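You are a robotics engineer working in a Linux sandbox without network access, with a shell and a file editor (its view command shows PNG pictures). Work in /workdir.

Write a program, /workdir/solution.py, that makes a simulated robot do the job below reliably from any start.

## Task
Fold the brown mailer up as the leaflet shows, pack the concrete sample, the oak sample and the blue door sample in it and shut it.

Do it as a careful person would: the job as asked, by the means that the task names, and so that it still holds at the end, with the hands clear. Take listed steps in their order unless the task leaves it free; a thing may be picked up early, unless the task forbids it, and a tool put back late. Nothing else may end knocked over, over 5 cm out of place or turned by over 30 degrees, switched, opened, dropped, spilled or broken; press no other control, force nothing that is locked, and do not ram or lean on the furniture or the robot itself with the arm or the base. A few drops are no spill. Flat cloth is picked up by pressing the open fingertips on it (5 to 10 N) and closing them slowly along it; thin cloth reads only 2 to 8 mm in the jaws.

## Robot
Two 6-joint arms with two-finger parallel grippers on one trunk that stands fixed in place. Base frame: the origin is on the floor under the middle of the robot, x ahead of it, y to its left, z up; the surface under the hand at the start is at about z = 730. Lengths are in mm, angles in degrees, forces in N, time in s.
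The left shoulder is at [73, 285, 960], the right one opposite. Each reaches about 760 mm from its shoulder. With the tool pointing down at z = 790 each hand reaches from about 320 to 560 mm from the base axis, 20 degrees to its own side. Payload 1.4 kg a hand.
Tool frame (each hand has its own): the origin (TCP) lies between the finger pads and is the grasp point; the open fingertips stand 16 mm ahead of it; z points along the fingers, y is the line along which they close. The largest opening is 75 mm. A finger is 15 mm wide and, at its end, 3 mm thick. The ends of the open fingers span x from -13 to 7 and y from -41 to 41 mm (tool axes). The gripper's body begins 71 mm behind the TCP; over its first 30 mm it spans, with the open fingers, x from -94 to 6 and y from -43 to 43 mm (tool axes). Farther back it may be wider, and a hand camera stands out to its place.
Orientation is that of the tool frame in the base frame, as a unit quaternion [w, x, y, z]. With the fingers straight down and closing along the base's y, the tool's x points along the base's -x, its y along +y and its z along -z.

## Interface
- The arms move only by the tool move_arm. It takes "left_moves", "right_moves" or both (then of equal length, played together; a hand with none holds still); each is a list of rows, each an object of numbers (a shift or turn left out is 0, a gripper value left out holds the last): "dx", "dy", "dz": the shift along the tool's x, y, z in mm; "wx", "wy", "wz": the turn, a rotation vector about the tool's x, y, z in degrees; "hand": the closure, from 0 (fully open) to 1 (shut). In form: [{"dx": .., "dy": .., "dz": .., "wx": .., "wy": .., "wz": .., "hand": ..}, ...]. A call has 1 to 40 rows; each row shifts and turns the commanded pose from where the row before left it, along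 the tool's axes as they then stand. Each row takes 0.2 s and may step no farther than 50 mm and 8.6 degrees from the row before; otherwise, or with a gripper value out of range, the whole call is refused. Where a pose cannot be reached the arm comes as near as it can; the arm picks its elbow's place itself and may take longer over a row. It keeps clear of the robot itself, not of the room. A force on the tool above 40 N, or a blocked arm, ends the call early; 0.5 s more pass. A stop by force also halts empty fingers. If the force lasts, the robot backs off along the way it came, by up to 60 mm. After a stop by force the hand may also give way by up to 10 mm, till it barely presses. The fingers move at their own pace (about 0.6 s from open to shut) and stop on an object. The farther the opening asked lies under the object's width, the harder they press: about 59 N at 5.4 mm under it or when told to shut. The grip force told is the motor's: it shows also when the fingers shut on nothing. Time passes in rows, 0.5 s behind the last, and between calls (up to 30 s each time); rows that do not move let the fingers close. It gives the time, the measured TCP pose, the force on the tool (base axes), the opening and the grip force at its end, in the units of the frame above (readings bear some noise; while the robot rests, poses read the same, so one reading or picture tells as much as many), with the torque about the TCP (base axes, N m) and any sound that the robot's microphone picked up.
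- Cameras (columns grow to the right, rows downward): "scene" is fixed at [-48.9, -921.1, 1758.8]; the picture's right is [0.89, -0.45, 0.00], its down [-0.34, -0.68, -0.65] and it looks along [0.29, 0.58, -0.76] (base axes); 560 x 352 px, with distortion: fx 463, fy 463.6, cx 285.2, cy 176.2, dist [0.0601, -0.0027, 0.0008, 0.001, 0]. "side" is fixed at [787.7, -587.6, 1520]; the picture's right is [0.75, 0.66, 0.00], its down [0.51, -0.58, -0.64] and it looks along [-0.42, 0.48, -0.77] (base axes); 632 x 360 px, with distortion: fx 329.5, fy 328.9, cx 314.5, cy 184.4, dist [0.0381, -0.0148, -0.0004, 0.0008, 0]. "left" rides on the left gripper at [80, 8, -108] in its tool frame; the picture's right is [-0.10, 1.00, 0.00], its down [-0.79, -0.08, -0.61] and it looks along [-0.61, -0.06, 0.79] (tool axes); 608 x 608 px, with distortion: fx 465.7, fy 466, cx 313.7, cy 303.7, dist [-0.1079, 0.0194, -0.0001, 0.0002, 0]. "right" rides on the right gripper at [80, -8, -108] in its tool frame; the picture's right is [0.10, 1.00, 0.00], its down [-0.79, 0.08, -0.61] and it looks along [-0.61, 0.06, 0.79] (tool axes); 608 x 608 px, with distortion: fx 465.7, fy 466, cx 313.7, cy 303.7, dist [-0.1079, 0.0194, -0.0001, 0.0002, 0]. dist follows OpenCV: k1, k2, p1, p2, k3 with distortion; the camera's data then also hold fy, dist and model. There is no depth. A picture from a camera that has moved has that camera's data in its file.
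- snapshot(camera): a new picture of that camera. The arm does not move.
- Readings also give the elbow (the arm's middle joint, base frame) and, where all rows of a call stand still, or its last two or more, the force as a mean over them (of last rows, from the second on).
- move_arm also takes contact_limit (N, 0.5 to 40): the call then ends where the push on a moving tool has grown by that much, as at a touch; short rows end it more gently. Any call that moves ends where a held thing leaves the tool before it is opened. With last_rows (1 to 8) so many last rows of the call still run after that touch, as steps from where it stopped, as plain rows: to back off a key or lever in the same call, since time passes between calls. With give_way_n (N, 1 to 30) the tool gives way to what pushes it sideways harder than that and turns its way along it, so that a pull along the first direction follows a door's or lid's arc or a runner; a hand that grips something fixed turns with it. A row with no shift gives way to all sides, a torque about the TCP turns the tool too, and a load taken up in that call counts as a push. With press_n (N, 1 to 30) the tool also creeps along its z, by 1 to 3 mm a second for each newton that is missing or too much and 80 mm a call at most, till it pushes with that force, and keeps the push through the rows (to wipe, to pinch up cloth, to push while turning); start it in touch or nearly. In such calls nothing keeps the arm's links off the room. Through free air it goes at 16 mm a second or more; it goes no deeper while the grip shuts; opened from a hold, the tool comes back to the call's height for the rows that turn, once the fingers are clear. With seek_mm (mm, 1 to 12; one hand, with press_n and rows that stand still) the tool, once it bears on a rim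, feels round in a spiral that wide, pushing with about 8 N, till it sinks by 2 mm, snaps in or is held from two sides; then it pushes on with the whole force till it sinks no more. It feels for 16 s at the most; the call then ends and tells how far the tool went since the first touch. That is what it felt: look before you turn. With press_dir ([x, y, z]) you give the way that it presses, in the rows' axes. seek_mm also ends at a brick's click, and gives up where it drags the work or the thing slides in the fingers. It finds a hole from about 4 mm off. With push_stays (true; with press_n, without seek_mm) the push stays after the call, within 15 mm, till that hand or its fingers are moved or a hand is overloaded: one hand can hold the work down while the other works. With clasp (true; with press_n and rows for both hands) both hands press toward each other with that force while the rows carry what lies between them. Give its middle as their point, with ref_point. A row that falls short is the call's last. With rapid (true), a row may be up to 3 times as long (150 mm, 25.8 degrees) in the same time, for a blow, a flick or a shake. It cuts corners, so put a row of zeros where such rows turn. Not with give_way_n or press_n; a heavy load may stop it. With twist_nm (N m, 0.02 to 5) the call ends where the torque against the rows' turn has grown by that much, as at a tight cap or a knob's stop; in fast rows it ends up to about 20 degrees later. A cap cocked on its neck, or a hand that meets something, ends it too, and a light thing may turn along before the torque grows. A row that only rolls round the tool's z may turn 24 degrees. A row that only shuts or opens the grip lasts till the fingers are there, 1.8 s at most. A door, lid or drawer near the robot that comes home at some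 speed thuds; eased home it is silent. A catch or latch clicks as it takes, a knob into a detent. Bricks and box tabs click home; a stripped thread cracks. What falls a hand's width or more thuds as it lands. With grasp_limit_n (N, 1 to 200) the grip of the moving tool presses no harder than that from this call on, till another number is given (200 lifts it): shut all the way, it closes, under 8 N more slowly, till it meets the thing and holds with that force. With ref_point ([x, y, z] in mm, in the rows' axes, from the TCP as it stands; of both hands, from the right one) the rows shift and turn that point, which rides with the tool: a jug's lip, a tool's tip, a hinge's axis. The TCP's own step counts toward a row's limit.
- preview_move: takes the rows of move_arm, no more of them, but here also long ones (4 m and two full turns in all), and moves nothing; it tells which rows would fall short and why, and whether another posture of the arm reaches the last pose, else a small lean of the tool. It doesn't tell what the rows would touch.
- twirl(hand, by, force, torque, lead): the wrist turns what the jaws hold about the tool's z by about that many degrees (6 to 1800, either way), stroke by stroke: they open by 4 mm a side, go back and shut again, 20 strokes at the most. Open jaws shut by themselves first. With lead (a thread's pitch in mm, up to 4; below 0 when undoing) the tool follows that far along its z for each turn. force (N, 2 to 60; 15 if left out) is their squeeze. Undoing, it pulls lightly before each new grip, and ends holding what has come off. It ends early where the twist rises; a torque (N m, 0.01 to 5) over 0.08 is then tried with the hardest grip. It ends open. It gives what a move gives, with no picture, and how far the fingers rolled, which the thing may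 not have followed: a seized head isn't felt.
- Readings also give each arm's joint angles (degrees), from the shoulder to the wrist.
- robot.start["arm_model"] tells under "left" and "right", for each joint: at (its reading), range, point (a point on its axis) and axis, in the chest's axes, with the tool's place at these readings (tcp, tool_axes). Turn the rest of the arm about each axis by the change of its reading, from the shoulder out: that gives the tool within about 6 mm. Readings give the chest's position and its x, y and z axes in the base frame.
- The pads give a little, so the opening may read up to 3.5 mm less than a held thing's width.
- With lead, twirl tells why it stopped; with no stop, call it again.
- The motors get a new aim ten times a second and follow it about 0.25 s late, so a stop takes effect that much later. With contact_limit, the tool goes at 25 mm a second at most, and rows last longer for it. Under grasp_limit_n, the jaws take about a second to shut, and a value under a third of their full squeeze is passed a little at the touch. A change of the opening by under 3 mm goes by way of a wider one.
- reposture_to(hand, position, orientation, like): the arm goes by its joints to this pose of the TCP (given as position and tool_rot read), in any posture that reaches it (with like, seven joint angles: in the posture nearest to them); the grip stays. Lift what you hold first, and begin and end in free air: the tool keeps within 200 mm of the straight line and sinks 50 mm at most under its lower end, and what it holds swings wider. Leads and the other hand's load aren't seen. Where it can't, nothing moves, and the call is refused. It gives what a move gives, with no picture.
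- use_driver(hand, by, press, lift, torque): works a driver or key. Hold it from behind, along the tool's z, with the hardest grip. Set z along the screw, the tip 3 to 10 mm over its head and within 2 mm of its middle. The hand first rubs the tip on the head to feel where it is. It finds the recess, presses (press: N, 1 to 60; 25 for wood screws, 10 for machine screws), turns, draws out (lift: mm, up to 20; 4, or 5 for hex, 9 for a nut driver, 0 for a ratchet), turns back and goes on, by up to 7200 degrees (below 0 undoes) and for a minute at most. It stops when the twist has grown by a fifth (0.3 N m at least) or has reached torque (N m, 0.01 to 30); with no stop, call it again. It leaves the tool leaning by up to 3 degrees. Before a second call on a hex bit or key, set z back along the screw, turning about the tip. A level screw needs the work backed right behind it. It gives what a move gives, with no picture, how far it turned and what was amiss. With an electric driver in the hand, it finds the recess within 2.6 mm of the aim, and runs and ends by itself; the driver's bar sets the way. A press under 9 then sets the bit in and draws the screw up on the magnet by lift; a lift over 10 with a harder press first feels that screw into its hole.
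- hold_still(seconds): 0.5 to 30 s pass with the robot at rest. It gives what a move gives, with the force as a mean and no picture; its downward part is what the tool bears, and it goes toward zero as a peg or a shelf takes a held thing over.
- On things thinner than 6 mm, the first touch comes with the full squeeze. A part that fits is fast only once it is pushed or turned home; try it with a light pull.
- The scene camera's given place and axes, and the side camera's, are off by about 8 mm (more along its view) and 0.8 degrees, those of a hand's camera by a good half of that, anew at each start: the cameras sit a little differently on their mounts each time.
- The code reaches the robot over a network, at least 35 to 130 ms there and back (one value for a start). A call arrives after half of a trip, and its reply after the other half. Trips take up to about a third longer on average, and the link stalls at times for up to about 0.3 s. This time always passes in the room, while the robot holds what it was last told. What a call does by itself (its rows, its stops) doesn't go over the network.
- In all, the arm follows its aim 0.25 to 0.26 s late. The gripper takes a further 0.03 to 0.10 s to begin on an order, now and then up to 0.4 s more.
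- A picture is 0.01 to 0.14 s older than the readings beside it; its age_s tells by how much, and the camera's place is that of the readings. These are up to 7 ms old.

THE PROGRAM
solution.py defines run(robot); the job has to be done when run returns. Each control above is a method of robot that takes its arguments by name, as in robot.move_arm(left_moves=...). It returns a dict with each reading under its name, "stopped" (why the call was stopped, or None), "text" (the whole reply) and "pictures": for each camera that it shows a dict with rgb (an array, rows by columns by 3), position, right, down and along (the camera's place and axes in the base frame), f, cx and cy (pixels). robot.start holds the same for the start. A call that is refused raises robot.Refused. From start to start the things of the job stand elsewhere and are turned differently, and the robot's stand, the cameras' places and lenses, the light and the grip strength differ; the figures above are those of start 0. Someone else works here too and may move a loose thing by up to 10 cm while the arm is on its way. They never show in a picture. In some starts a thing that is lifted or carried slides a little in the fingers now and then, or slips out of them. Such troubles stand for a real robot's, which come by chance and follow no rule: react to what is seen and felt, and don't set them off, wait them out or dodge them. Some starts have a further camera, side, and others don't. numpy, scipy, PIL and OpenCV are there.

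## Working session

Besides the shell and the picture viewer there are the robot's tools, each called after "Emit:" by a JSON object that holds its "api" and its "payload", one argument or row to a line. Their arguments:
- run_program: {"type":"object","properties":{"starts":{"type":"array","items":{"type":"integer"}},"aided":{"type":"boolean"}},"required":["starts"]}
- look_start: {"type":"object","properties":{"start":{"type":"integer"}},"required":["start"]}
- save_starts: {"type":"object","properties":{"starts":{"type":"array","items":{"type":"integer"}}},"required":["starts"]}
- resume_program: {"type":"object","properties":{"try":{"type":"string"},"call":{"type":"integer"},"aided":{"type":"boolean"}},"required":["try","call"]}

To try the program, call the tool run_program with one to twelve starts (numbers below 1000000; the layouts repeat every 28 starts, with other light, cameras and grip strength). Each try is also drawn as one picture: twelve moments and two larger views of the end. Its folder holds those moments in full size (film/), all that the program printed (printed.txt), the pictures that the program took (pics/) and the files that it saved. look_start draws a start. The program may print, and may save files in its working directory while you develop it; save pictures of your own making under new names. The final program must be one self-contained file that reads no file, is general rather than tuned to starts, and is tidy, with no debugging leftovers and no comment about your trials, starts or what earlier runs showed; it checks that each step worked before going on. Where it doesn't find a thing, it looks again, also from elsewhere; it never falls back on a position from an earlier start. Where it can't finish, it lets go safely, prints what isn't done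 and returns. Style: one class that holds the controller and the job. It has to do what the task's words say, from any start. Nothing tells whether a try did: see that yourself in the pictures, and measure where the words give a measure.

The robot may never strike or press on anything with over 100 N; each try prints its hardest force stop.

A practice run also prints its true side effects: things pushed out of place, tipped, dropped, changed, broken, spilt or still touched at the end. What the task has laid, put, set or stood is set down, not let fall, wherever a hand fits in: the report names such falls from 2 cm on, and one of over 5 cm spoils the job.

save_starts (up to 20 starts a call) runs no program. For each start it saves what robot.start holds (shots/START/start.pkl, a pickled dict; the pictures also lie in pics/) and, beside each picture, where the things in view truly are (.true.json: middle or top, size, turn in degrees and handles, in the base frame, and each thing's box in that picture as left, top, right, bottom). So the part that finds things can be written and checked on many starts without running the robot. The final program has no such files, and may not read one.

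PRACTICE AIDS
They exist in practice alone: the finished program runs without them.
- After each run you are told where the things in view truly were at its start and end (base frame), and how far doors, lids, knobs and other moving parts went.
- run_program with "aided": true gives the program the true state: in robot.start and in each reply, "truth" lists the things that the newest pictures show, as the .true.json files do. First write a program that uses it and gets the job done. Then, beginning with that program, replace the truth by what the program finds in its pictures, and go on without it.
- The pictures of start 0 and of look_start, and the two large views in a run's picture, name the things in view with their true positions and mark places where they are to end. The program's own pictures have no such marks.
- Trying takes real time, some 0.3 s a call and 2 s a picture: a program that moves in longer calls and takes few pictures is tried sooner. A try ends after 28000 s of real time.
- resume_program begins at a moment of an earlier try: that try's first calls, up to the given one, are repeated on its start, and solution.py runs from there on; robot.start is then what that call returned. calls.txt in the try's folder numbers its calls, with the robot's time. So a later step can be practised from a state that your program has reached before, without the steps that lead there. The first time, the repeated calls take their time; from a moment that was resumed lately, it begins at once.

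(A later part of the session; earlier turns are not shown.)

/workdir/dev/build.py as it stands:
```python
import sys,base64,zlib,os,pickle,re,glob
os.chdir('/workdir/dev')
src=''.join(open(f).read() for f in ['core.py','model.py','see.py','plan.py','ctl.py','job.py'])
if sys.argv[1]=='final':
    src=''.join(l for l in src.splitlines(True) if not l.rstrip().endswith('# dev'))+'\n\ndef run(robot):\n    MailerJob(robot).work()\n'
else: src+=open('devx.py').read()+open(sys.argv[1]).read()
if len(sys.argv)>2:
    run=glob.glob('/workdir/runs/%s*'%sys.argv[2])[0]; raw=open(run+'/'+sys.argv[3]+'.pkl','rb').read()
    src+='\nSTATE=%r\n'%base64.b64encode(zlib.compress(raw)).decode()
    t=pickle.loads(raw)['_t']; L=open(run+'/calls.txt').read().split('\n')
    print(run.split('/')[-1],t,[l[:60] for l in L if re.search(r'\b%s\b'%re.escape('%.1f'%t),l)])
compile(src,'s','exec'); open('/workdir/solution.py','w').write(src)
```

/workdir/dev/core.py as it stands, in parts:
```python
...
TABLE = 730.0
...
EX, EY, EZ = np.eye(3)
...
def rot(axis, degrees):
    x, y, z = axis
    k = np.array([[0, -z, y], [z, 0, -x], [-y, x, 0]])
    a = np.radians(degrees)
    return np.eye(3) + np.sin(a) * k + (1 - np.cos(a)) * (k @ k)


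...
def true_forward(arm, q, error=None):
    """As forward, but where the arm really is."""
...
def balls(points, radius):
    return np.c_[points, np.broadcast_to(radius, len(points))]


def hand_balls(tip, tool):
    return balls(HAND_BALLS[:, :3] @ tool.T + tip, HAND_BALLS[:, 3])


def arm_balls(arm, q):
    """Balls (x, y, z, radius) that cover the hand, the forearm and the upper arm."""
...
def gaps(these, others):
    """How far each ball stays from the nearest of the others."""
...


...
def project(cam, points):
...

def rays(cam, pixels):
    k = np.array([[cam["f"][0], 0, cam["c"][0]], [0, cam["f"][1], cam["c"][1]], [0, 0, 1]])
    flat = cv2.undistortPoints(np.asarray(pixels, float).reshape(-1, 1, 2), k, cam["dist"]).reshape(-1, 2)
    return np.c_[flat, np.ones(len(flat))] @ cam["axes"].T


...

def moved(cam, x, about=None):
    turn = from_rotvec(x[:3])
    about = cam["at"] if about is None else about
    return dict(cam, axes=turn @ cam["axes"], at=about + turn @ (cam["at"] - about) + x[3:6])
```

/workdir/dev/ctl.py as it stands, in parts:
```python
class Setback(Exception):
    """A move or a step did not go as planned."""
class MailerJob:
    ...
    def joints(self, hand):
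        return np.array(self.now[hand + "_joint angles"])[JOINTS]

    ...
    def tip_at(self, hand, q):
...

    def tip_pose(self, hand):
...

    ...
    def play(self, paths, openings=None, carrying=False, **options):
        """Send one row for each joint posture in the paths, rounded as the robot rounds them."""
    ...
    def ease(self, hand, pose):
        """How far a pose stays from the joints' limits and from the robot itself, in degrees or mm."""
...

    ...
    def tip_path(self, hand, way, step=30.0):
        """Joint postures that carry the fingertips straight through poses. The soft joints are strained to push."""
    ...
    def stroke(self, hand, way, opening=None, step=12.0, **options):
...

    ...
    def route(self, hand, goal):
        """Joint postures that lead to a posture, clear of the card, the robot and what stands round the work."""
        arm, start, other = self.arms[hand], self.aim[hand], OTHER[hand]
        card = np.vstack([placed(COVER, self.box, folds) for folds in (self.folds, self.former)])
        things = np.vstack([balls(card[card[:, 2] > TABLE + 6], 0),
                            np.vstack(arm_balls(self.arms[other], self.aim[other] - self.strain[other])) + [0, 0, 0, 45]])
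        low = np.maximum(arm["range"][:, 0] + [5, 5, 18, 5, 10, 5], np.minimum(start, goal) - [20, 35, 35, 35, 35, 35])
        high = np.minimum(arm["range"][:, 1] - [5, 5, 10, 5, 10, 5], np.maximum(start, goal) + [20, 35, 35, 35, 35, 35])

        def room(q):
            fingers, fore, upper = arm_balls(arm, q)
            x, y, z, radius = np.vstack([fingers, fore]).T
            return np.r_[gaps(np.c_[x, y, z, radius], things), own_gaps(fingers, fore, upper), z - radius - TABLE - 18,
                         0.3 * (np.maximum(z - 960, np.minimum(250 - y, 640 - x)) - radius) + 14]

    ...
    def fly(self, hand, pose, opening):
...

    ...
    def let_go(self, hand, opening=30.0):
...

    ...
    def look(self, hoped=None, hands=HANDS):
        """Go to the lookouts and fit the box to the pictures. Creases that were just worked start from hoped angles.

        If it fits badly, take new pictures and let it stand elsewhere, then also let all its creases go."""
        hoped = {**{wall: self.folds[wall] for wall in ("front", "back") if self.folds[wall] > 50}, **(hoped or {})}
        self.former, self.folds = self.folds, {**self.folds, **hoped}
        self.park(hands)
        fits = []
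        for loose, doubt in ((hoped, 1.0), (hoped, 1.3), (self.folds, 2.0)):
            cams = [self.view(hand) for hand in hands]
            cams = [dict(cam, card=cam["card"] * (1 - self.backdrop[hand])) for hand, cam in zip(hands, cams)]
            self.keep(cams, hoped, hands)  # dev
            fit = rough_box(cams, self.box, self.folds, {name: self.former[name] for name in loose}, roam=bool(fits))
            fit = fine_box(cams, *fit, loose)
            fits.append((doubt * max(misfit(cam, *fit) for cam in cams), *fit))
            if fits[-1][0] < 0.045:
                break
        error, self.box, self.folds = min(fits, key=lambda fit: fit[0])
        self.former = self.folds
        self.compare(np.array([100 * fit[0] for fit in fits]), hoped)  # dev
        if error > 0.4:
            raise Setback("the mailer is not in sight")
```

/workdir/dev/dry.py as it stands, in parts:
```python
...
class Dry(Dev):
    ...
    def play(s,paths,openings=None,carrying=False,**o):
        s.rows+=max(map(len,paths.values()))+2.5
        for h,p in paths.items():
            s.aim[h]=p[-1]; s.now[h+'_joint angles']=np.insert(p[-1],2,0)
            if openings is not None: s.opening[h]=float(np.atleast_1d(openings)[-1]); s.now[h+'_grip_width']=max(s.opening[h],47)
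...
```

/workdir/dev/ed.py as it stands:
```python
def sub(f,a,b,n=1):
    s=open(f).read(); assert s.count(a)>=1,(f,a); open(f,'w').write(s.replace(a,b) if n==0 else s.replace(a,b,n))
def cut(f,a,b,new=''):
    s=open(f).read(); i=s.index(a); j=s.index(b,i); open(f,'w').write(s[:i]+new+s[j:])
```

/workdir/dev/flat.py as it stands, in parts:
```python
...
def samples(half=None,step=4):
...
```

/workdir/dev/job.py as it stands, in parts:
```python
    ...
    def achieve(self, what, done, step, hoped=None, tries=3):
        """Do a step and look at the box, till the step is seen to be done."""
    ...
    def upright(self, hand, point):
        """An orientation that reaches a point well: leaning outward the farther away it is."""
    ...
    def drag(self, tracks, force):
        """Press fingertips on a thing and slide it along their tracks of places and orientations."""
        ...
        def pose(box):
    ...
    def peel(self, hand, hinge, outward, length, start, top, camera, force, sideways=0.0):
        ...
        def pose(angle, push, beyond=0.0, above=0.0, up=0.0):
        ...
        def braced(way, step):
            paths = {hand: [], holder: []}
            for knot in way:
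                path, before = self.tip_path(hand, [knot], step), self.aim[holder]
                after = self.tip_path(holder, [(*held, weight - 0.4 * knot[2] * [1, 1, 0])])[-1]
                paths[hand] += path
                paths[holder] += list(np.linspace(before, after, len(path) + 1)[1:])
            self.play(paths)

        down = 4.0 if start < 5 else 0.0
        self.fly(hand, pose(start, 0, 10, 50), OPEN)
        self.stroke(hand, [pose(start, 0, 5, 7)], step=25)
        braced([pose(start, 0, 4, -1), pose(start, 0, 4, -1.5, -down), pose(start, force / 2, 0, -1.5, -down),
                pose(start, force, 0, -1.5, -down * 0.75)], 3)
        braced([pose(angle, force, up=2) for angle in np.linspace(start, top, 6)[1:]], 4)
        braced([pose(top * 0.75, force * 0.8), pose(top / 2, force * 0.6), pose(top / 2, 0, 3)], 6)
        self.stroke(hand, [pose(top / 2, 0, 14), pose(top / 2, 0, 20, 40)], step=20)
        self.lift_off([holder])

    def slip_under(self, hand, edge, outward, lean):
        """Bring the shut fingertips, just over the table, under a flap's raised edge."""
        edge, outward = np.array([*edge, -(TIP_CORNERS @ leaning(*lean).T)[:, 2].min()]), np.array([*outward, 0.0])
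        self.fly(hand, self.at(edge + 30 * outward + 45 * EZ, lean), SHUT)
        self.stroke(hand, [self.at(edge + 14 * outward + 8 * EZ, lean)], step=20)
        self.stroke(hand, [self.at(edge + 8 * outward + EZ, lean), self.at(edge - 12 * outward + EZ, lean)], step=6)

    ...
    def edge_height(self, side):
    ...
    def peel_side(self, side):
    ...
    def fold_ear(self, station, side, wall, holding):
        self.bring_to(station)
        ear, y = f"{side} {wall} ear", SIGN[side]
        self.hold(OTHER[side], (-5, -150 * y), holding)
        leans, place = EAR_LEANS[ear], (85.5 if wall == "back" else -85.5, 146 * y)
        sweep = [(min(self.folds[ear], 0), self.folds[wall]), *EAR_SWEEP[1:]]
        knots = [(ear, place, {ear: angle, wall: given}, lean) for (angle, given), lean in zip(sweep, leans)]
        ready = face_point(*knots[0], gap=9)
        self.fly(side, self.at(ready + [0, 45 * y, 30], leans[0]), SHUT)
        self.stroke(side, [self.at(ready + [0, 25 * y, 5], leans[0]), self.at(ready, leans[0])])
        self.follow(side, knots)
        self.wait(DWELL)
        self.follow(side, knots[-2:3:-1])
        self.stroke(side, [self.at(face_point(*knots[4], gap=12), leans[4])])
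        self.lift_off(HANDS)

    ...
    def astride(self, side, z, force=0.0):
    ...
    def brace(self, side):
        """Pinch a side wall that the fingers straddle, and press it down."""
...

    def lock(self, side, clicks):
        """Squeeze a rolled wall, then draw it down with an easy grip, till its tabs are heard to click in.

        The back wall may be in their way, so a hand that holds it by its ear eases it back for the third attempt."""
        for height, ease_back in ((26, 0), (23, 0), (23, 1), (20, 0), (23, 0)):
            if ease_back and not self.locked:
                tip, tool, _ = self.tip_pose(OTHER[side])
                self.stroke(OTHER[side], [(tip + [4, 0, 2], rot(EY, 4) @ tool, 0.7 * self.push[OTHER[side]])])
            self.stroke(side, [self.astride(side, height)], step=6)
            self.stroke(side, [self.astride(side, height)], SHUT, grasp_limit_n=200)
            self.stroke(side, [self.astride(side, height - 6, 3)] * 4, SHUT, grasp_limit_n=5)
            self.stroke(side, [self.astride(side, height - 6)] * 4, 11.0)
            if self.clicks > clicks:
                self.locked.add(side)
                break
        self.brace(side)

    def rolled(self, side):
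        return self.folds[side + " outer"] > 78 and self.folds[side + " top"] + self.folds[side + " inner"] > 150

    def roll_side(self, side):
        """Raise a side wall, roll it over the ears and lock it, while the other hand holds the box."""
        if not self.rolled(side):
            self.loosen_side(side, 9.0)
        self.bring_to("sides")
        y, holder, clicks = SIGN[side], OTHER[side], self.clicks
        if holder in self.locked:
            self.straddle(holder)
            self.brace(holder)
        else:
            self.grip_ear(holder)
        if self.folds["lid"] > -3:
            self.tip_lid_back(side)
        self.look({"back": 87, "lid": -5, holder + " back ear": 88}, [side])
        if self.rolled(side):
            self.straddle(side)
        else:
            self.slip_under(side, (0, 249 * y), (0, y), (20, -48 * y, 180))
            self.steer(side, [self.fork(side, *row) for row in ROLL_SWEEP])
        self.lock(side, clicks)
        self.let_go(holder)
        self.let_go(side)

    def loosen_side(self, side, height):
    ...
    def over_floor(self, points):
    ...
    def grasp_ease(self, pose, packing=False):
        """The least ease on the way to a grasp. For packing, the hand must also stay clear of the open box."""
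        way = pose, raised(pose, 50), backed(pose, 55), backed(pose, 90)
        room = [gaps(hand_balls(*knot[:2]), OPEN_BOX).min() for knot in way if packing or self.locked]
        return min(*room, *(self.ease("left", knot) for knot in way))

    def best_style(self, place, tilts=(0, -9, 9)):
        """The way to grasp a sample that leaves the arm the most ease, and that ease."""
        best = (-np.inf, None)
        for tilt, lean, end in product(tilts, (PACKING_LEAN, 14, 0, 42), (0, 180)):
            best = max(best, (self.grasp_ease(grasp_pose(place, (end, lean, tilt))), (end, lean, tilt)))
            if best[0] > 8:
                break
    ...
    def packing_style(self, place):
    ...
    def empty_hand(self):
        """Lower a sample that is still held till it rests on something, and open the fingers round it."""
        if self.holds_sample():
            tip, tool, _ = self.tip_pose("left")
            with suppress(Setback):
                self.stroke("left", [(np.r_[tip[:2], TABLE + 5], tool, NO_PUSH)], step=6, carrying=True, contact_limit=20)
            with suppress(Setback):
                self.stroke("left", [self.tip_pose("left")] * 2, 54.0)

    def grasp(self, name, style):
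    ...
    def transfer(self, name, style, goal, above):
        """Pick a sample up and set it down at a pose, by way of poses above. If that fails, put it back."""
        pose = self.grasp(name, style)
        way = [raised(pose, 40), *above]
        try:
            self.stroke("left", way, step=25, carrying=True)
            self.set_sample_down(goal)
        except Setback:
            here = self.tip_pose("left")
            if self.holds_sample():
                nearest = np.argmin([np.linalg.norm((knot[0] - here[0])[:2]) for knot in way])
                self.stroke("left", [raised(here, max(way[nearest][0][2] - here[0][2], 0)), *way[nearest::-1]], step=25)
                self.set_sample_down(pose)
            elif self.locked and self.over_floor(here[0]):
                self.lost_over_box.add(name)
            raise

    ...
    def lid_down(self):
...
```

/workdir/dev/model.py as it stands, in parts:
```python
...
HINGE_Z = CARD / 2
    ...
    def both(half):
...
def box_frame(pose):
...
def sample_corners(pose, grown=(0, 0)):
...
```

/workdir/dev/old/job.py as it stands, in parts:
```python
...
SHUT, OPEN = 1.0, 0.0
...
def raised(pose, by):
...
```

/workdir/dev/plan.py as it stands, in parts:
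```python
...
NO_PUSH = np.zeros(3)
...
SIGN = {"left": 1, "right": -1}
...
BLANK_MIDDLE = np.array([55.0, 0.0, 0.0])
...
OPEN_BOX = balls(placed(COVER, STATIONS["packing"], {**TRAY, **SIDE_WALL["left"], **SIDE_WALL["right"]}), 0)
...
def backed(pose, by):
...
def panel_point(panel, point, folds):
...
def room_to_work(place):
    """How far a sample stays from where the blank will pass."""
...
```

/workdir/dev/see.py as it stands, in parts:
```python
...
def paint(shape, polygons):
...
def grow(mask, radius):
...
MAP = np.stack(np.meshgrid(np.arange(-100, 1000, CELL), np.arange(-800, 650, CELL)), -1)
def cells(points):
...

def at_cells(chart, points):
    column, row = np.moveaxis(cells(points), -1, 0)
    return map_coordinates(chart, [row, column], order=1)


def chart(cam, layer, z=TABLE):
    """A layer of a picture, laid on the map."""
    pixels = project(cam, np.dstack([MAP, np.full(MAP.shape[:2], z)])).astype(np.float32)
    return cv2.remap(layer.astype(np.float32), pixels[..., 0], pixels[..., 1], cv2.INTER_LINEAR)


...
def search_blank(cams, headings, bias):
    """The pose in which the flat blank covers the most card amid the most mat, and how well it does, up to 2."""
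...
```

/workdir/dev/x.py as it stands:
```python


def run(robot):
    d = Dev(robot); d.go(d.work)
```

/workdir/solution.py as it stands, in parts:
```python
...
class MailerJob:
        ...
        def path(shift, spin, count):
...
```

```bash
cd /workdir/runs && for d in 069_* 071_* 073_*; do echo -n "$d:"; grep -h LOOK $d/log.txt | python3 -c "
import sys,re
m=[min(map(float,re.search(r' n \[([^]]*)\]',l).group(1).split())) for l in sys.stdin]
print(sorted(m)[-2:],end='  ')"; done; echo
cd /workdir/dev && cp job.py job_v6.py && cp ctl.py ctl_v6.py && cat > c.py <<'E'
from ed import *
cut('job.py','        down = 4.0 if start < 5','        self.stroke(hand, [pose(top / 2, 0, 14)','''        def slipped():
            return (self.tip_pose(hand)[0] - self.tip_at(hand, self.joints(hand))[0]) @ box_frame(self.box)[0] @ outward > 14

        down = 4.0 if start < 5 else 0.0
        arc = [pose(angle, force, up=2) for angle in np.linspace(start, top, 6)[1:]]
        self.fly(hand, pose(start, 0, 10, 50), OPEN)
        self.stroke(hand, [pose(start, 0, 5, 7)], step=25)
        braced([pose(start, 0, 4, -1), pose(start, 0, 4, -1.5, -down), pose(start, force / 2, 0, -1.5, -down),
                pose(start, force, 0, -1.5, -down * 0.75)], 3)
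        for part in (arc[:2], arc[2:]):
            if slipped():
                print("The finger slipped off a flap's edge.")
                braced([pose(top / 4, 0, 3), pose(top / 2, 0, 3)], 6)
                break
            braced(part, 4)
        else:
            braced([pose(top * 0.75, force * 0.8), pose(top / 2, force * 0.6), pose(top / 2, 0, 3)], 6)
''')
sub('job.py','edge + 30 * outward + 45 * EZ','edge + 16 * outward + 45 * EZ')
sub('job.py','(85.5 if wall == "back" else -85.5, 146 * y)','(85.5, 146 * y) if wall == "back" else (-85.5, 142 * y)')
cut('job.py','    def lock(self, side, clicks):','    def rolled(','''    def lock(self, side, clicks):
        """Squeeze a rolled wall, then draw it down with an easy grip. Tells whether its tabs were heard to click in."""
        for height in (26, 23, 20, 20, 18, 18):
            self.stroke(side, [self.astride(side, max(height, 22))], step=6)
            self.stroke(side, [self.astride(side, max(height, 22))], SHUT, grasp_limit_n=200)
            self.stroke(side, [self.astride(side, height - 6, 3)] * 4, SHUT, grasp_limit_n=5)
            self.stroke(side, [self.astride(side, height - 6)] * 4, 11.0)
            if self.clicks > clicks:
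                return True
        return False

''')
sub('job.py','''        self.lock(side, clicks)
        self.let_go(holder)''','''        if not self.lock(side, clicks):
            self.let_go(side, OPEN)
            raise Setback("its tabs did not click in")
        self.locked.add(side)
        self.brace(side)
        self.let_go(holder)''')
sub('job.py','''        if not self.rolled(side):
            self.loosen_side(side, 9.0)
''','''        if not self.rolled(side):
            if self.folds[side + " top"] + self.folds[side + " inner"] > 70:
                raise Setback("the wall has sprung half open")
            self.loosen_side(side, 9.0)
''')
sub('job.py','''        """The least ease on the way to a grasp. For packing, the hand must also stay clear of the open box."""
        way = pose, raised(pose, 50), backed(pose, 55), backed(pose, 90)
        room = [gaps(hand_balls(*knot[:2]), OPEN_BOX).min() for knot in way if packing or self.locked]
        return min(*room, *(self.ease("left", knot) for knot in way))
''','''        """The least ease on the way to a grasp.

        The hand must also stay clear of what stands beyond the samples and, for packing, of the open box."""
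        way = pose, raised(pose, 50), backed(pose, 55), backed(pose, 90)
        swept = np.vstack([hand_balls(*knot[:2]) for knot in way])
        x, y, z, radius = swept.T
        room = (np.max([380 - x, max(pose[0][1] + 85, 280) - y, z - 955], 0) - radius).min()
        if packing or self.locked:
            room = min(room, gaps(swept, OPEN_BOX).min())
        return min(room, *(self.ease("left", knot) for knot in way))
''')
E
python c.py && python build.py x.py && (python dry.py 13 3 6 26 19 27 > /tmp/d1 2>&1 & python dry.py 2 15 21 23 24 11 > /tmp/d2 2>&1; wait; cut -c1-420 /tmp/d1 /tmp/d2)
```

```text
069_start41:[0.7, 0.7]  069_start42:[0.2, 0.2]  069_start43:[1.3, 2.2]  069_start44:[3.3, 3.8]  069_start45:[0.7, 1.0]  069_start46:[1.4, 1.7]  069_start47:[0.3, 0.4]  069_start49:[0.2, 0.3]  069_start51:[0.6, 0.7]  069_start53:[1.4, 1.5]  069_start56:[1.1, 1.5]  069_start78:[0.4, 0.7]  071_start33:[0.5, 0.6]  071_start38:[0.7, 0.8]  071_start40:[1.3, 2.0]  071_start44:[0.5, 0.5]  071_start51:[0.7, 0.7]  071_start52:[0.4, 0.4]  071_start54:[0.6, 0.6]  071_start55:[0.3, 0.5]  071_start57:[0.9, 1.2]  071_start58:[0.6, 0.8]  071_start59:[0.2, 0.7]  071_start60:[0.7, 0.7]  073_start44:[0.9, 1.1]  073_start51:[0.7, 0.9]  073_start62:[0.8, 1.3]  073_start63:[0.4, 0.5]  073_start64:[0.8, 1.2]  073_start69:[0.2, 0.4]  073_start71:[16.7, 20.0]  073_start73:[1.0, 1.3]  073_start75:[0.3, 0.3]  073_start77:[0.3, 0.5]  073_start93:[27.0, 27.4]  073_start95:[1.0, 1.0]  
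start 13
aside oak [341. 138. 195.] 38 (180, 14, 0) [ 360.  210. -197.] aside concrete [605. 153.  24.] 25 (0, 28, 0) [552. 190. -13.] s12/12 s28/56 s30/30 The finger slipped off a flap's edge.
The finger slipped off a flap's edge.
The finger slipped off a flap's edge.
The finger slipped off a flap's edge.
The mailer is folded, packed and shut.
758 s sim 7 s cpu
start 3
aside blue [530. 110.  33.] 43 (0, 28, 0) [360. 210. -17.] aside concrete [453. 296. 268.] 16 (180, 28, 0) [ 456.  210. -193.] aside oak [617. 293. -86.] 10 (180, 14, -9) [ 576.  180. -193.] s8/8 s28/47 s21/21 The finger slipped off a flap's edge.
The finger slipped off a flap's edge.
The finger slipped off a flap's edge.
The finger slipped off a flap's edge.
The mailer is folded, packed and shut.
770 s sim 8 s cpu
start 6
aside concrete [386. 170.  -8.] 28 (0, 28, 0) [360. 210. -17.] aside oak [492. 190. -23.] 8 (0, 28, 0) [456. 210. -13.] s11/11 s18/18 The finger slipped off a flap's edge.
The finger slipped off a flap's edge.
The finger slipped off a flap's edge.
The finger slipped off a flap's edge.
The mailer is folded, packed and shut.
728 s sim 6 s cpu
start 26
aside concrete [390. 152. 177.] 30 (180, 28, 0) [ 360.  210. -197.] s15/15 s26/26 The finger slipped off a flap's edge.
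The finger slipped off a flap's edge.
The finger slipped off a flap's edge.
The finger slipped off a flap's edge.
The mailer is folded, packed and shut.
721 s sim 6 s cpu
start 19
aside blue [634. 187. 208.] 41 (180, 42, 0) [ 576.  180. -193.] aside concrete [376. 306. -50.] 14 (0, 14, 0) [360. 210. -17.] s12/12 s29/38 s11/11 The finger slipped off a flap's edge.
The finger slipped off a flap's edge.
The finger slipped off a flap's edge.
The finger slipped off a flap's edge.
The mailer is folded, packed and shut.
752 s sim 7 s cpu
start 27
aside concrete [277. 188. 164.] 8 (180, 0, 0) None     nudge blue [617. 131. 242.] [-47.6  27.5   0. ] [np.float64(43.54558382551131), np.float64(65.36245280457074)]
aside blue [569. 158. 242.] 10 (180, 28, 0) [ 552.  190. -193.] aside concrete [277. 188. 164.] 8 (180, 0, 0) None s10/10 s29/38 s11/11 The finger slipped off a flap's edge.
The finger slipped off a flap's edge.
The finger slipped off a flap's edge.
The finger slipped off a flap's edge.
aside concrete [277. 188. 164.] 8 (180, 0, 0) [ 360.  210. -197.] The mailer is folded, packed and shut.
767 s sim 14 s cpu
start 2
aside blue [453. 146.  33.] 54 (0, 28, 0) [360. 230. -13.] aside concrete [338. 134.  20.] 38 (0, 14, 0) [552. 190. -13.] s9/9 s27/27 The finger slipped off a flap's edge.
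The finger slipped off a flap's edge.
The finger slipped off a flap's edge.
The finger slipped off a flap's edge.
The mailer is folded, packed and shut.
733 s sim 6 s cpu
start 15
s16/16 s30/30 The finger slipped off a flap's edge.
The finger slipped off a flap's edge.
The finger slipped off a flap's edge.
The finger slipped off a flap's edge.
The mailer is folded, packed and shut.
710 s sim 6 s cpu
start 21
aside blue [478. 176.  21.] 40 (0, 28, 0) [456. 210. -13.] aside concrete [354. 264. -78.] 23 (0, 14, 0) [360. 210. -17.] aside oak [621. 198.  58.] 13 (0, 28, -9) [612. 180. -12.] s15/15 s26/26 The finger slipped off a flap's edge.
The finger slipped off a flap's edge.
The finger slipped off a flap's edge.
The finger slipped off a flap's edge.
The mailer is folded, packed and shut.
750 s sim 7 s cpu
start 23
aside blue [396.  81. -78.] 42 (0, 14, 0) [360. 210. -17.] aside concrete [251. 102.  61.] 17 (180, 28, 0) [ 456.  210. -193.] aside oak [550. 175.  67.] 16 (0, 28, 0) [552. 190. -13.] s13/13 s17/17 The finger slipped off a flap's edge.
The finger slipped off a flap's edge.
The finger slipped off a flap's edge.
The finger slipped off a flap's edge.
The mailer is folded, packed and shut.
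746 s sim 7 s cpu
start 24
aside concrete [359. 166. 175.] 51 (180, 14, 0) [ 456.  210. -193.] aside oak [511. 124.  48.] 34 (0, 28, 0) [552. 190. -13.] aside blue [333. 278.   0.] 27 (0, 14, 0) [360. 210. -17.] s10/10 s31/31 The finger slipped off a flap's edge.
The finger slipped off a flap's edge.
The finger slipped off a flap's edge.
The finger slipped off a flap's edge.
The mailer is folded, packed and shut.
742 s sim 7 s cpu
start 11
aside oak [566. 195. 216.] 19 (180, 28, 0) [ 552.  190. -193.] aside concrete [398. 241. -65.] 15 (0, 14, 9) [360. 210. -17.]     nudge blue [710. 123. -49.] [-47.6 -27.5   0. ] [np.float64(31.93563633683309), np.float64(50.44517907863483)]
aside blue [662.  96. -49.] 12 (0, 42, 9) [456. 210. -13.] s17/17 s29/35 s8/8 The finger slipped off a flap's edge.
The finger slipped off a flap's edge.
The finger slipped off a flap's edge.
The finger slipped off a flap's edge.
The mailer is folded, packed and shut.
780 s sim 15 s cpu
```

```bash
cd /workdir/dev && python - <<'E'
from ed import *
sub('dry.py',"np.insert(p[-1],2,0)","np.insert(p[-1]-s.strain[h],2,0)")
sub('ctl.py','''        if error > 0.4:
            raise Setback("the mailer is not in sight")''','''        if error > 0.15:
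            raise Setback("the mailer is not in sight, or not in the shape that it should have")''')
E
python build.py final && cd .. && wc solution.py && awk 'length>120{print FILENAME": "FNR": "length}' solution.py | wc -l && awk 'length>120{print FNR": "$0}' solution.py; python - <<'E'
import re,ast
s=open('/workdir/solution.py').read(); t=ast.parse(s)
names=[n.name for n in ast.walk(t) if isinstance(n,(ast.FunctionDef,ast.ClassDef))]+[x.id for n in t.body if isinstance(n,ast.Assign) for x in ast.walk(n.targets[0]) if isinstance(x,ast.Name)]
print([n for n in names if len(re.findall(r'\b%s\b'%n,s))<2])
print([a for a in set(re.findall(r'self\.(\w+)',s)) if len(re.findall(r'self\.%s\b'%a,s))<2 and 'def '+a not in s])
print(re.findall(r'\n\n\n\n+',s))
E
```

```text
 1845 11419 93201 solution.py
21
567:         return np.concatenate([((project(cam, edges[i, 0] + face * (edges[i, 2] - edges[i, 0])) - target) * normal).sum(1)
860:         for (tip, tool, push), (next_tip, next_tool, next_push) in zip([(*self.tip_pose(hand)[:2], self.push[hand]), *way], way):
911:                             np.vstack(arm_balls(self.arms[other], self.aim[other] - self.strain[other])) + [0, 0, 0, 45]])
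992:         self.sights.append(dict(hand=hand, q=q, cam=dict(at=cam["at"], axes=cam["axes"]), pose=len(self.blank_poses) - 1,
1009:             terms = [(np.arange(24) + 24 * i, lambda e, arm=self.arms[h]: (true_forward(arm, arm["at"], e)[0] - arm["tcp"]) / 4)
1070:             self.box, shows = max((search_blank([cam], np.arange(-180, 180, 5), bias) for cam in cams), key=lambda f: f[1])
1151:         self.play({h: self.tip_path(h, [backed(pose, 10)]) + self.tip_path(h, [backed(pose, 0), (*pose[:2], -force * EZ)], 6)
1178:             return [np.r_[(start + shift * u - rot(EZ, self.box[2] + spin * u) @ BLANK_MIDDLE)[:2], self.box[2] + spin * u]
1200:         self.drag({hand: [(point, self.upright(hand, point)) for point in tracks[:steps, i]] for hand, i in spots.items()}, 12)
1216:         self.stroke("right", [raised(pose(box), 1.5) for box in np.linspace(start, goal, 12)] + [pose(goal)] * 2, step=15)
1250:             return (self.tip_pose(hand)[0] - self.tip_at(hand, self.joints(hand))[0]) @ box_frame(self.box)[0] @ outward > 14
1299:         self.achieve("lift the front wall's edge", lambda: self.folds["front"] > 11.5, self.peel_front, {"front": 14}, 5)
1436:         self.achieve(f"lift the {side} side's edge", lambda: self.edge_height(side) > height, lambda: self.peel_side(side),
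1467:         allowed = (reach < 730) & (MAP[..., 0] > 150) & (MAP[..., 1] < 470) & ~(self.over_floor(MAP) & bool(self.locked))
1493:             known = grow(paint(MAP.shape[:2], [*outlines, *(cells(sample_corners(p)[:4]) for p in self.samples.values())]), 4)
1580:                 self.stroke("left", [(np.r_[tip[:2], TABLE + 5], tool, NO_PUSH)], step=6, carrying=True, contact_limit=20)
1622:         shift = max((rot(EZ, bearing) @ [length, 0, 0] for length in (55, 110) for bearing in range(0, 360, 30)), key=promise)
1666:         awkward = [name for name, place in self.samples.items() if room_to_work(place) < -6 or self.packing_style(place)[0] < 3]
1711:         point = panel_point("tuck", [290 + back, 64 * SIGN[hand], HINGE_Z - behind], dict(back=88, lid=lid + 2, tuck=lean - lid))
1765:         opening = min(max(((crease - touch) @ normal + slack) / (across @ normal), (crease - touch) @ across + slack), OPEN)
1816:         self.achieve("shut the lid", lambda: self.lid_down() and self.lid_gap < 5, self.close_lid, {"lid": 90, "tuck": 88})
['on_level', 'at_cells', 'run', '__init__']
[]
['\n\n\n\n\n']
```

```bash
cd /workdir/dev && python - <<'E'
from ed import *
cut('core.py','def rays(cam','def moved(')
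cut('see.py','def at_cells(','def chart(')
s=open('see.py').read().rstrip('\n')+'\n\n\n'; open('see.py','w').write(s)
s=open('model.py').read().rstrip('\n')+'\n\n\n'; open('model.py','w').write(s)
s=open('plan.py').read().lstrip('\n'); open('plan.py','w').write(s)
sub('see.py','''        return np.concatenate([((project(cam, edges[i, 0] + face * (edges[i, 2] - edges[i, 0])) - target) * normal).sum(1)
''','''        middle, to_face = edges[:, 0], edges[:, 2] - edges[:, 0]
        return np.concatenate([((project(cam, middle[i] + face * to_face[i]) - target) * normal).sum(1)
''')
sub('ctl.py','''        for (tip, tool, push), (next_tip, next_tool, next_push) in zip([(*self.tip_pose(hand)[:2], self.push[hand]), *way], way):
''','''        here = *self.tip_pose(hand)[:2], self.push[hand]
        for (tip, tool, push), (next_tip, next_tool, next_push) in zip([here, *way], way):
''')
sub('ctl.py','''        things = np.vstack([balls(card[card[:, 2] > TABLE + 6], 0),
                            np.vstack(arm_balls(self.arms[other], self.aim[other] - self.strain[other])) + [0, 0, 0, 45]])
''','''        other_arm = np.vstack(arm_balls(self.arms[other], self.aim[other] - self.strain[other]))
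        things = np.vstack([balls(card[card[:, 2] > TABLE + 6], 0), other_arm + [0, 0, 0, 45]])
''')
sub('ctl.py','''        self.sights.append(dict(hand=hand, q=q, cam=dict(at=cam["at"], axes=cam["axes"]), pose=len(self.blank_poses) - 1,
                                at=turn.T @ (seen["at"] - shift), axes=turn.T @ seen["axes"],
                                whiten=np.linalg.inv(np.linalg.cholesky(both.T @ noise @ both))))
''','''        self.sights.append(dict(hand=hand, q=q, cam=dict(at=cam["at"], axes=cam["axes"]),
                                at=turn.T @ (seen["at"] - shift), axes=turn.T @ seen["axes"],
                                whiten=np.linalg.inv(np.linalg.cholesky(both.T @ noise @ both)),
                                pose=len(self.blank_poses) - 1))
''')
sub('ctl.py','''            terms = [(np.arange(24) + 24 * i, lambda e, arm=self.arms[h]: (true_forward(arm, arm["at"], e)[0] - arm["tcp"]) / 4)
''','''            terms = [(np.arange(24) + 24 * i,
                      lambda e, arm=self.arms[h]: (true_forward(arm, arm["at"], e)[0] - arm["tcp"]) / 4)
''')
sub('ctl.py','''            self.box, shows = max((search_blank([cam], np.arange(-180, 180, 5), bias) for cam in cams), key=lambda f: f[1])
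''','''            found = [search_blank([cam], np.arange(-180, 180, 5), bias) for cam in cams]
            self.box, shows = max(found, key=lambda place: place[1])
''')
sub('job.py','''        self.play({h: self.tip_path(h, [backed(pose, 10)]) + self.tip_path(h, [backed(pose, 0), (*pose[:2], -force * EZ)], 6)
                   for h, pose in poses.items()})
''','''        self.play({hand: self.tip_path(hand, [backed(pose, 10)])
                   + self.tip_path(hand, [backed(pose, 0), (*pose[:2], -force * EZ)], 6)
                   for hand, pose in poses.items()})
''')
sub('job.py','''            return [np.r_[(start + shift * u - rot(EZ, self.box[2] + spin * u) @ BLANK_MIDDLE)[:2], self.box[2] + spin * u]
                    for u in np.linspace(0, 1, count)]
''','''            way = zip(np.linspace(start, start + shift, count), np.linspace(0, spin, count) + self.box[2])
            return [np.r_[(middle - rot(EZ, heading) @ BLANK_MIDDLE)[:2], heading] for middle, heading in way]
''')
sub('job.py','''        self.drag({hand: [(point, self.upright(hand, point)) for point in tracks[:steps, i]] for hand, i in spots.items()}, 12)
''','''        self.drag({hand: [(point, self.upright(hand, point)) for point in tracks[:steps, spot]]
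                   for hand, spot in spots.items()}, 12)
''')
sub('job.py','''        self.stroke("right", [raised(pose(box), 1.5) for box in np.linspace(start, goal, 12)] + [pose(goal)] * 2, step=15)
''','''        way = [raised(pose(box), 1.5) for box in np.linspace(start, goal, 12)]
        self.stroke("right", way + [pose(goal)] * 2, step=15)
''')
sub('job.py','''            return (self.tip_pose(hand)[0] - self.tip_at(hand, self.joints(hand))[0]) @ box_frame(self.box)[0] @ outward > 14
''','''            short = self.tip_pose(hand)[0] - self.tip_at(hand, self.joints(hand))[0]
            return short @ box_frame(self.box)[0] @ outward > 14
''')
sub('job.py','''        self.achieve("lift the front wall's edge", lambda: self.folds["front"] > 11.5, self.peel_front, {"front": 14}, 5)
''','''        self.achieve("lift the front wall's edge", lambda: self.folds["front"] > 11.5, self.peel_front,
                     {"front": 14}, 5)
''')
sub('job.py','''        self.achieve(f"lift the {side} side's edge", lambda: self.edge_height(side) > height, lambda: self.peel_side(side),
                     {side + " inner": 12}, 4)
''','''        self.achieve(f"lift the {side} side's edge", lambda: self.edge_height(side) > height,
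                     lambda: self.peel_side(side), {side + " inner": 12}, 4)
''')
sub('job.py','''        allowed = (reach < 730) & (MAP[..., 0] > 150) & (MAP[..., 1] < 470) & ~(self.over_floor(MAP) & bool(self.locked))
''','''        in_tray = self.over_floor(MAP) & bool(self.locked)
        allowed = (reach < 730) & (MAP[..., 0] > 150) & (MAP[..., 1] < 470) & ~in_tray
''')
sub('job.py','''            known = grow(paint(MAP.shape[:2], [*outlines, *(cells(sample_corners(p)[:4]) for p in self.samples.values())]), 4)
''','''            outlines += [cells(sample_corners(place)[:4]) for place in self.samples.values()]
            known = grow(paint(MAP.shape[:2], outlines), 4)
''')
sub('job.py','''            tip, tool, _ = self.tip_pose("left")
            with suppress(Setback):
                self.stroke("left", [(np.r_[tip[:2], TABLE + 5], tool, NO_PUSH)], step=6, carrying=True, contact_limit=20)
''','''            here = self.tip_pose("left")
            with suppress(Setback):
                self.stroke("left", [raised(here, TABLE + 5 - here[0][2])], step=6, carrying=True, contact_limit=20)
''')
sub('job.py','''        shift = max((rot(EZ, bearing) @ [length, 0, 0] for length in (55, 110) for bearing in range(0, 360, 30)), key=promise)
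''','''        shifts = [rot(EZ, bearing) @ [length, 0, 0] for length in (55, 110) for bearing in range(0, 360, 30)]
        shift = max(shifts, key=promise)
''')
sub('job.py','''        awkward = [name for name, place in self.samples.items() if room_to_work(place) < -6 or self.packing_style(place)[0] < 3]
''','''        awkward = [name for name, place in self.samples.items()
                   if room_to_work(place) < -6 or self.packing_style(place)[0] < 3]
''')
sub('job.py','''        point = panel_point("tuck", [290 + back, 64 * SIGN[hand], HINGE_Z - behind], dict(back=88, lid=lid + 2, tuck=lean - lid))
''','''        folds = dict(back=88, lid=lid + 2, tuck=lean - lid)
        point = panel_point("tuck", [290 + back, 64 * SIGN[hand], HINGE_Z - behind], folds)
''')
sub('job.py','''        opening = min(max(((crease - touch) @ normal + slack) / (across @ normal), (crease - touch) @ across + slack), OPEN)
''','''        span = crease - touch
        opening = min(max((span @ normal + slack) / (across @ normal), span @ across + slack), OPEN)
''')
sub('job.py','''        self.achieve("shut the lid", lambda: self.lid_down() and self.lid_gap < 5, self.close_lid, {"lid": 90, "tuck": 88})
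''','''        self.achieve("shut the lid", lambda: self.lid_down() and self.lid_gap < 5, self.close_lid,
                     {"lid": 90, "tuck": 88})
''')
E
grep -n "rays\|on_level" *.py | grep -E "^(core|model|see|plan|ctl|job|devx)\.py"; python dry.py 0 5 | cut -c1-300; python build.py final && cd .. && awk 'length>120' solution.py; grep -n "self.log\|# dev\|self.mark\|self.keep\|self.compare" solution.py; sed -n 1,12p solution.py; tail -5 solution.py; python -m pyflakes solution.py 2>&1 | head
```

```text
start 0
aside oak [533. 192. 209.] 21 (180, 28, 0) [ 360.  210. -197.] aside blue [241. -21.  25.] 9 (180, 28, 0) [ 456.  210. -193.] aside concrete [238.  81.  32.] 6 (180, 28, -9) [ 600.  170. -194.] s20/20 s28/47 s21/21 The mailer is folded, packed and shut.
790 s sim 9 s cpu
start 5
aside blue [443. 108. -26.] 54 (0, 28, 0) [456. 210. -13.]     nudge oak [193. 134. -78.] [55.  95.3  0. ] [np.float64(14.87473510497904), np.float64(34.63325849277366)]
s9/9 s29/42 s15/15    move the mailer nudge concrete [279. 171.  62.] [55.  0.  0.] [np.float64(24.650704043052936), np.float64(55.13304079545432)]
The mailer is folded, packed and shut.
779 s sim 11 s cpu
import re
from contextlib import suppress
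from itertools import product

import cv2
import numpy as np
from scipy.ndimage import map_coordinates
from scipy.spatial.distance import cdist
from scipy.spatial.transform import Rotation

HANDS = ("left", "right")
JOINTS = [0, 1, 3, 4, 5, 6]
        print("The mailer is folded, packed and shut.")


def run(robot):
    MailerJob(robot).work()
python3.13: No module named pyflakes
```

```bash
cd /workdir/dev && python - <<'E'
s=open('core.py').read()
open('core.py','w').write('''"""Fold the brown mailer, pack the three samples in it and shut it.

The hands' cameras first sight the flat blank to learn the arms' errors. After each step a model of the mailer's
panels is fitted to new pictures, and the step is repeated till it is seen, felt or heard to be done.
"""
'''+s)
E
python build.py final && python -c "
import sys; sys.path.insert(0,'/workdir'); import solution; print('ok')"; cp /workdir/solution.py /workdir/dev/final_a.py
```

```text
ok
```

Emit:
{"api": "run_program", "payload": {
  "starts": [112,113,114,115,116,117,118,119,120,121,122,123]
}}

```text
start 112: the program ran to its end; ended at 1125 s after 619 calls; force stops 0; side effects: none; picture: runs/075_start112/film.png
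truly, at the start (base frame, mm): brown mailer middle [299.0, -319.0, 731.0], turned -90.0 degrees; concrete sample middle [238.0, 81.0, 738.0], turned -58.0 degrees; brown mailer inside top [303.0, -319.0, 733.0], turned -90.0 degrees; oak sample middle [533.0, 192.0, 738.0], turned 119.0 degrees; blue door sample middle [241.0, -21.0, 738.0], turned -65.0 degrees; brown mailer front wall middle [201.0, -319.0, 731.0], turned to 0.0 degrees (shut 90.0, open 0.0); brown mailer back wall middle [397.0, -320.0, 731.0], turned to -0.0 degrees (shut 90.0, open 0.0); brown mailer left outer wall middle [299.0, -179.0, 731.0], turned to 0.0 degrees (shut 90.0, open 0.0); brown mailer left inner wall middle [299.0, -100.0, 731.0], turned to 0.0 degrees (shut 90.0, open 0.0); brown mailer right outer wall middle [299.0, -459.0, 731.0], turned to 0.0 degrees (shut 90.0, open 0.0); brown mailer left front ear middle [202.0, -192.0, 731.0], turned to -0.0 degrees (shut 90.0, open 0.0); brown mailer left back ear middle [395.0, -192.0, 731.0], turned to 0.0 degrees (shut 90.0, open 0.0); brown mailer right front ear middle [202.0, -447.0, 731.0], turned to -0.0 degrees (shut 90.0, open 0.0); brown mailer right back ear middle [395.0, -447.0, 731.0], turned to 0.0 degrees (shut 90.0, open 0.0); brown mailer left wall top middle [299.0, -140.0, 731.0], turned to 0.0 degrees (shut 90.0, open 0.0); brown mailer right wall top middle [299.0, -499.0, 731.0], turned to 0.0 degrees (shut 90.0, open 0.0)
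truly, at the end (base frame, mm): brown mailer middle [390.0, -49.0, 731.0], turned -91.0 degrees; concrete sample middle [387.0, -108.0, 741.0], turned 93.0 degrees; oak sample middle [389.0, 13.0, 741.0], turned 84.0 degrees; blue door sample middle [383.0, -48.0, 741.0], turned 89.0 degrees; brown mailer left wall top middle [391.0, 51.0, 805.0], turned to 82.5 degrees (shut 90.0, open 0.0); brown mailer left front ear middle [355.0, 51.0, 768.0], turned to 89.5 degrees (shut 90.0, open 0.0); brown mailer right wall top middle [388.0, -150.0, 805.0], turned to 88.3 degrees (shut 90.0, open 0.0); brown mailer left lid wing middle [392.0, 43.0, 775.0], turned to 89.2 degrees (shut 90.0, open 0.0); brown mailer left outer wall middle [391.0, 54.0, 768.0], turned to 89.7 degrees (shut 90.0, open 0.0); brown mailer left inner wall middle [391.0, 47.0, 769.0], turned to 96.9 degrees (shut 90.0, open 0.0); brown mailer lid middle [390.0, -49.0, 802.0], turned to 91.2 degrees (shut 90.0, open 0.0); swivel spout middle [409.0, 387.0, 842.0], turned 50.0 degrees; brown mailer left back ear middle [424.0, 50.0, 766.0], turned to 89.6 degrees (shut 90.0, open 0.0); brown mailer right front ear middle [352.0, -149.0, 768.0], turned to 89.5 degrees (shut 90.0, open 0.0); brown mailer front wall middle [326.0, -48.0, 768.0], turned to 86.4 degrees (shut 90.0, open 0.0); brown mailer tuck flap middle [331.0, -48.0, 767.0], turned to 88.4 degrees (shut 90.0, open 0.0)
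truly, parts that move: brown mailer front wall turns from 90 (shut) to 0 (open) degrees: 0 at the start, 0 to 145.9 on the way, 86.4 at the end; brown mailer back wall turns from 90 (shut) to 0 (open) degrees: -0 at the start, -0 to 91.1 on the way, 91 at the end; brown mailer left outer wall turns from 90 (shut) to 0 (open) degrees: 0 at the start, -0.2 to 90.3 on the way, 89.7 at the end; brown mailer left inner wall turns from 90 (shut) to 0 (open) degrees: 0 at the start, -0.1 to 112.6 on the way, 96.9 at the end; brown mailer right outer wall turns from 90 (shut) to 0 (open) degrees: 0 at the start, -0.1 to 90.4 on the way, 89.6 at the end; brown mailer left front ear turns from 90 (shut) to 0 (open) degrees: -0 at the start, -25.6 to 146.7 on the way, 89.5 at the end; brown mailer left back ear turns from 90 (shut) to 0 (open) degrees: 0 at the start, -3.4 to 154 on the way, 89.6 at the end; brown mailer right front ear turns from 90 (shut) to 0 (open) degrees: -0 at the start, -25.6 to 149.8 on the way, 89.5 at the end
The mailer is folded, packed and shut.

start 113: the program ran to its end; ended at 1250 s after 732 calls; force stops 0; side effects: none; picture: runs/075_start113/film.png
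truly, at the start (base frame, mm): brown mailer middle [300.0, -241.0, 731.0], turned -83.0 degrees; concrete sample middle [301.0, 103.0, 738.0], turned 117.0 degrees; brown mailer inside top [304.0, -241.0, 733.0], turned -83.0 degrees; oak sample middle [421.0, 29.0, 738.0], turned 101.0 degrees; blue door sample middle [414.0, 224.0, 738.0], turned 171.0 degrees; soap pump middle [340.0, 425.0, 778.0], turned -90.0 degrees; swivel spout middle [459.0, 387.0, 842.0], turned 50.0 degrees; soap pump flange middle [270.0, 425.0, 760.0], turned -90.0 degrees; spout bush middle [250.0, 325.0, 747.0], turned -90.0 degrees; spout trim ring middle [320.0, 325.0, 736.0], turned -90.0 degrees; brown mailer back wall middle [398.0, -229.0, 731.0], turned to 0.0 degrees (shut 90.0, open 0.0); soap nozzle middle [411.0, 311.0, 742.0], turned 80.0 degrees; brown mailer front wall middle [203.0, -253.0, 731.0], turned to -0.0 degrees (shut 90.0, open 0.0); brown mailer left outer wall middle [283.0, -102.0, 731.0], turned to 0.0 degrees (shut 90.0, open 0.0); brown mailer right outer wall middle [318.0, -380.0, 731.0], turned to 0.0 degrees (shut 90.0, open 0.0); brown mailer left back ear middle [381.0, -103.0, 731.0], turned to 0.0 degrees (shut 90.0, open 0.0)
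truly, at the end (base frame, mm): brown mailer middle [387.0, -41.0, 731.0], turned -90.0 degrees; concrete sample middle [397.0, -98.0, 741.0], turned 97.0 degrees; brown mailer inside top [391.0, -41.0, 733.0], turned -90.0 degrees; oak sample middle [382.0, 20.0, 741.0], turned 86.0 degrees; blue door sample middle [384.0, -40.0, 741.0], turned 91.0 degrees; brown mailer left wall top middle [387.0, 59.0, 805.0], turned to 82.5 degrees (shut 90.0, open 0.0); brown mailer left front ear middle [351.0, 59.0, 768.0], turned to 89.5 degrees (shut 90.0, open 0.0); brown mailer left lid wing middle [388.0, 51.0, 775.0], turned to 89.2 degrees (shut 90.0, open 0.0); brown mailer left outer wall middle [387.0, 63.0, 768.0], turned to 89.7 degrees (shut 90.0, open 0.0); brown mailer left inner wall middle [387.0, 56.0, 769.0], turned to 96.9 degrees (shut 90.0, open 0.0); brown mailer right wall top middle [386.0, -141.0, 805.0], turned to 85.7 degrees (shut 90.0, open 0.0); brown mailer lid middle [387.0, -41.0, 802.0], turned to 91.2 degrees (shut 90.0, open 0.0); brown mailer left back ear middle [420.0, 59.0, 766.0], turned to 89.6 degrees (shut 90.0, open 0.0); brown mailer front wall middle [323.0, -41.0, 768.0], turned to 86.3 degrees (shut 90.0, open 0.0); brown mailer right front ear middle [350.0, -141.0, 768.0], turned to 89.5 degrees (shut 90.0, open 0.0); brown mailer tuck flap middle [328.0, -41.0, 767.0], turned to 88.4 degrees (shut 90.0, open 0.0)
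truly, parts that move: brown mailer back wall turns from 90 (shut) to 0 (open) degrees: 0 at the start, 0 to 91.1 on the way, 91 at the end; brown mailer front wall turns from 90 (shut) to 0 (open) degrees: -0 at the start, -0 to 145.9 on the way, 86.3 at the end; brown mailer left outer wall turns from 90 (shut) to 0 (open) degrees: 0 at the start, -0.2 to 90.4 on the way, 89.7 at the end; brown mailer right outer wall turns from 90 (shut) to 0 (open) degrees: 0 at the start, -0.1 to 90.3 on the way, 89.6 at the end; brown mailer left back ear turns from 90 (shut) to 0 (open) degrees: 0 at the start, -3.8 to 155 on the way, 89.6 at the end; brown mailer right front ear turns from 90 (shut) to 0 (open) degrees: 0 at the start, -25.6 to 150.8 on the way, 89.5 at the end; brown mailer right wall top turns from 90 (shut) to 0 (open) degrees: 0 at the start, -0.1 to 98.2 on the way, 85.7 at the end; brown mailer right back ear turns from 90 (shut) to 0 (open) degrees: 0 at the start, -1.3 to 152.7 on the way, 89.6 at the end
While I tried to move the samples out of the blank's way: stopped in row 9 (left hand): the held thing left the tool; the commanded pose is now the measured one
While I tried to pack the samples: the concrete sample is not where it was
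The mailer is folded, packed and shut.

start 114: the program ran to its end; ended at 1032 s after 589 calls; force stops 0; side effects: none; picture: runs/075_start114/film.png
truly, at the start (base frame, mm): brown mailer middle [371.0, -163.0, 731.0], turned -134.0 degrees; concrete sample middle [338.0, 134.0, 738.0], turned -70.0 degrees; brown mailer inside top [374.0, -166.0, 733.0], turned -134.0 degrees; oak sample middle [457.0, 250.0, 738.0], turned 119.0 degrees; blue door sample middle [453.0, 146.0, 738.0], turned -57.0 degrees; swivel spout middle [459.0, 437.0, 842.0], turned 50.0 degrees; soap pump middle [340.0, 475.0, 778.0], turned -90.0 degrees; soap pump flange middle [270.0, 475.0, 760.0], turned -90.0 degrees; spout bush middle [250.0, 375.0, 747.0], turned -90.0 degrees; spout trim ring middle [320.0, 375.0, 736.0], turned -90.0 degrees; soap nozzle middle [411.0, 361.0, 742.0], turned 80.0 degrees; brown mailer front wall middle [300.0, -95.0, 731.0], turned to 0.0 degrees (shut 90.0, open 0.0); brown mailer right front ear middle [213.0, -188.0, 731.0], turned to -0.0 degrees (shut 90.0, open 0.0); brown mailer left front ear middle [390.0, -4.0, 731.0], turned to -0.0 degrees (shut 90.0, open 0.0); brown mailer right outer wall middle [274.0, -264.0, 731.0], turned to -0.0 degrees (shut 90.0, open 0.0); brown mailer right wall top middle [246.0, -293.0, 731.0], turned to 0.0 degrees (shut 90.0, open 0.0)
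truly, at the end (base frame, mm): brown mailer middle [399.0, -48.0, 731.0], turned -90.0 degrees; concrete sample middle [400.0, -105.0, 741.0], turned -85.0 degrees; brown mailer inside top [403.0, -48.0, 733.0], turned -90.0 degrees; oak sample middle [400.0, 14.0, 741.0], turned 85.0 degrees; blue door sample middle [399.0, -48.0, 741.0], turned -91.0 degrees; brown mailer left wall top middle [399.0, 52.0, 805.0], turned to 81.1 degrees (shut 90.0, open 0.0); brown mailer left front ear middle [363.0, 52.0, 768.0], turned to 89.5 degrees (shut 90.0, open 0.0); brown mailer right wall top middle [399.0, -148.0, 805.0], turned to 82.4 degrees (shut 90.0, open 0.0); brown mailer left lid wing middle [400.0, 44.0, 775.0], turned to 89.2 degrees (shut 90.0, open 0.0); brown mailer left outer wall middle [399.0, 55.0, 768.0], turned to 89.7 degrees (shut 90.0, open 0.0); brown mailer left inner wall middle [399.0, 48.0, 770.0], turned to 98.3 degrees (shut 90.0, open 0.0); brown mailer right front ear middle [362.0, -148.0, 768.0], turned to 89.5 degrees (shut 90.0, open 0.0); brown mailer lid middle [399.0, -48.0, 802.0], turned to 91.2 degrees (shut 90.0, open 0.0); brown mailer left back ear middle [432.0, 52.0, 766.0], turned to 89.6 degrees (shut 90.0, open 0.0); brown mailer right outer wall middle [399.0, -152.0, 768.0], turned to 89.7 degrees (shut 90.0, open 0.0); brown mailer right lid wing middle [400.0, -140.0, 775.0], turned to 91.3 degrees (shut 90.0, open 0.0)
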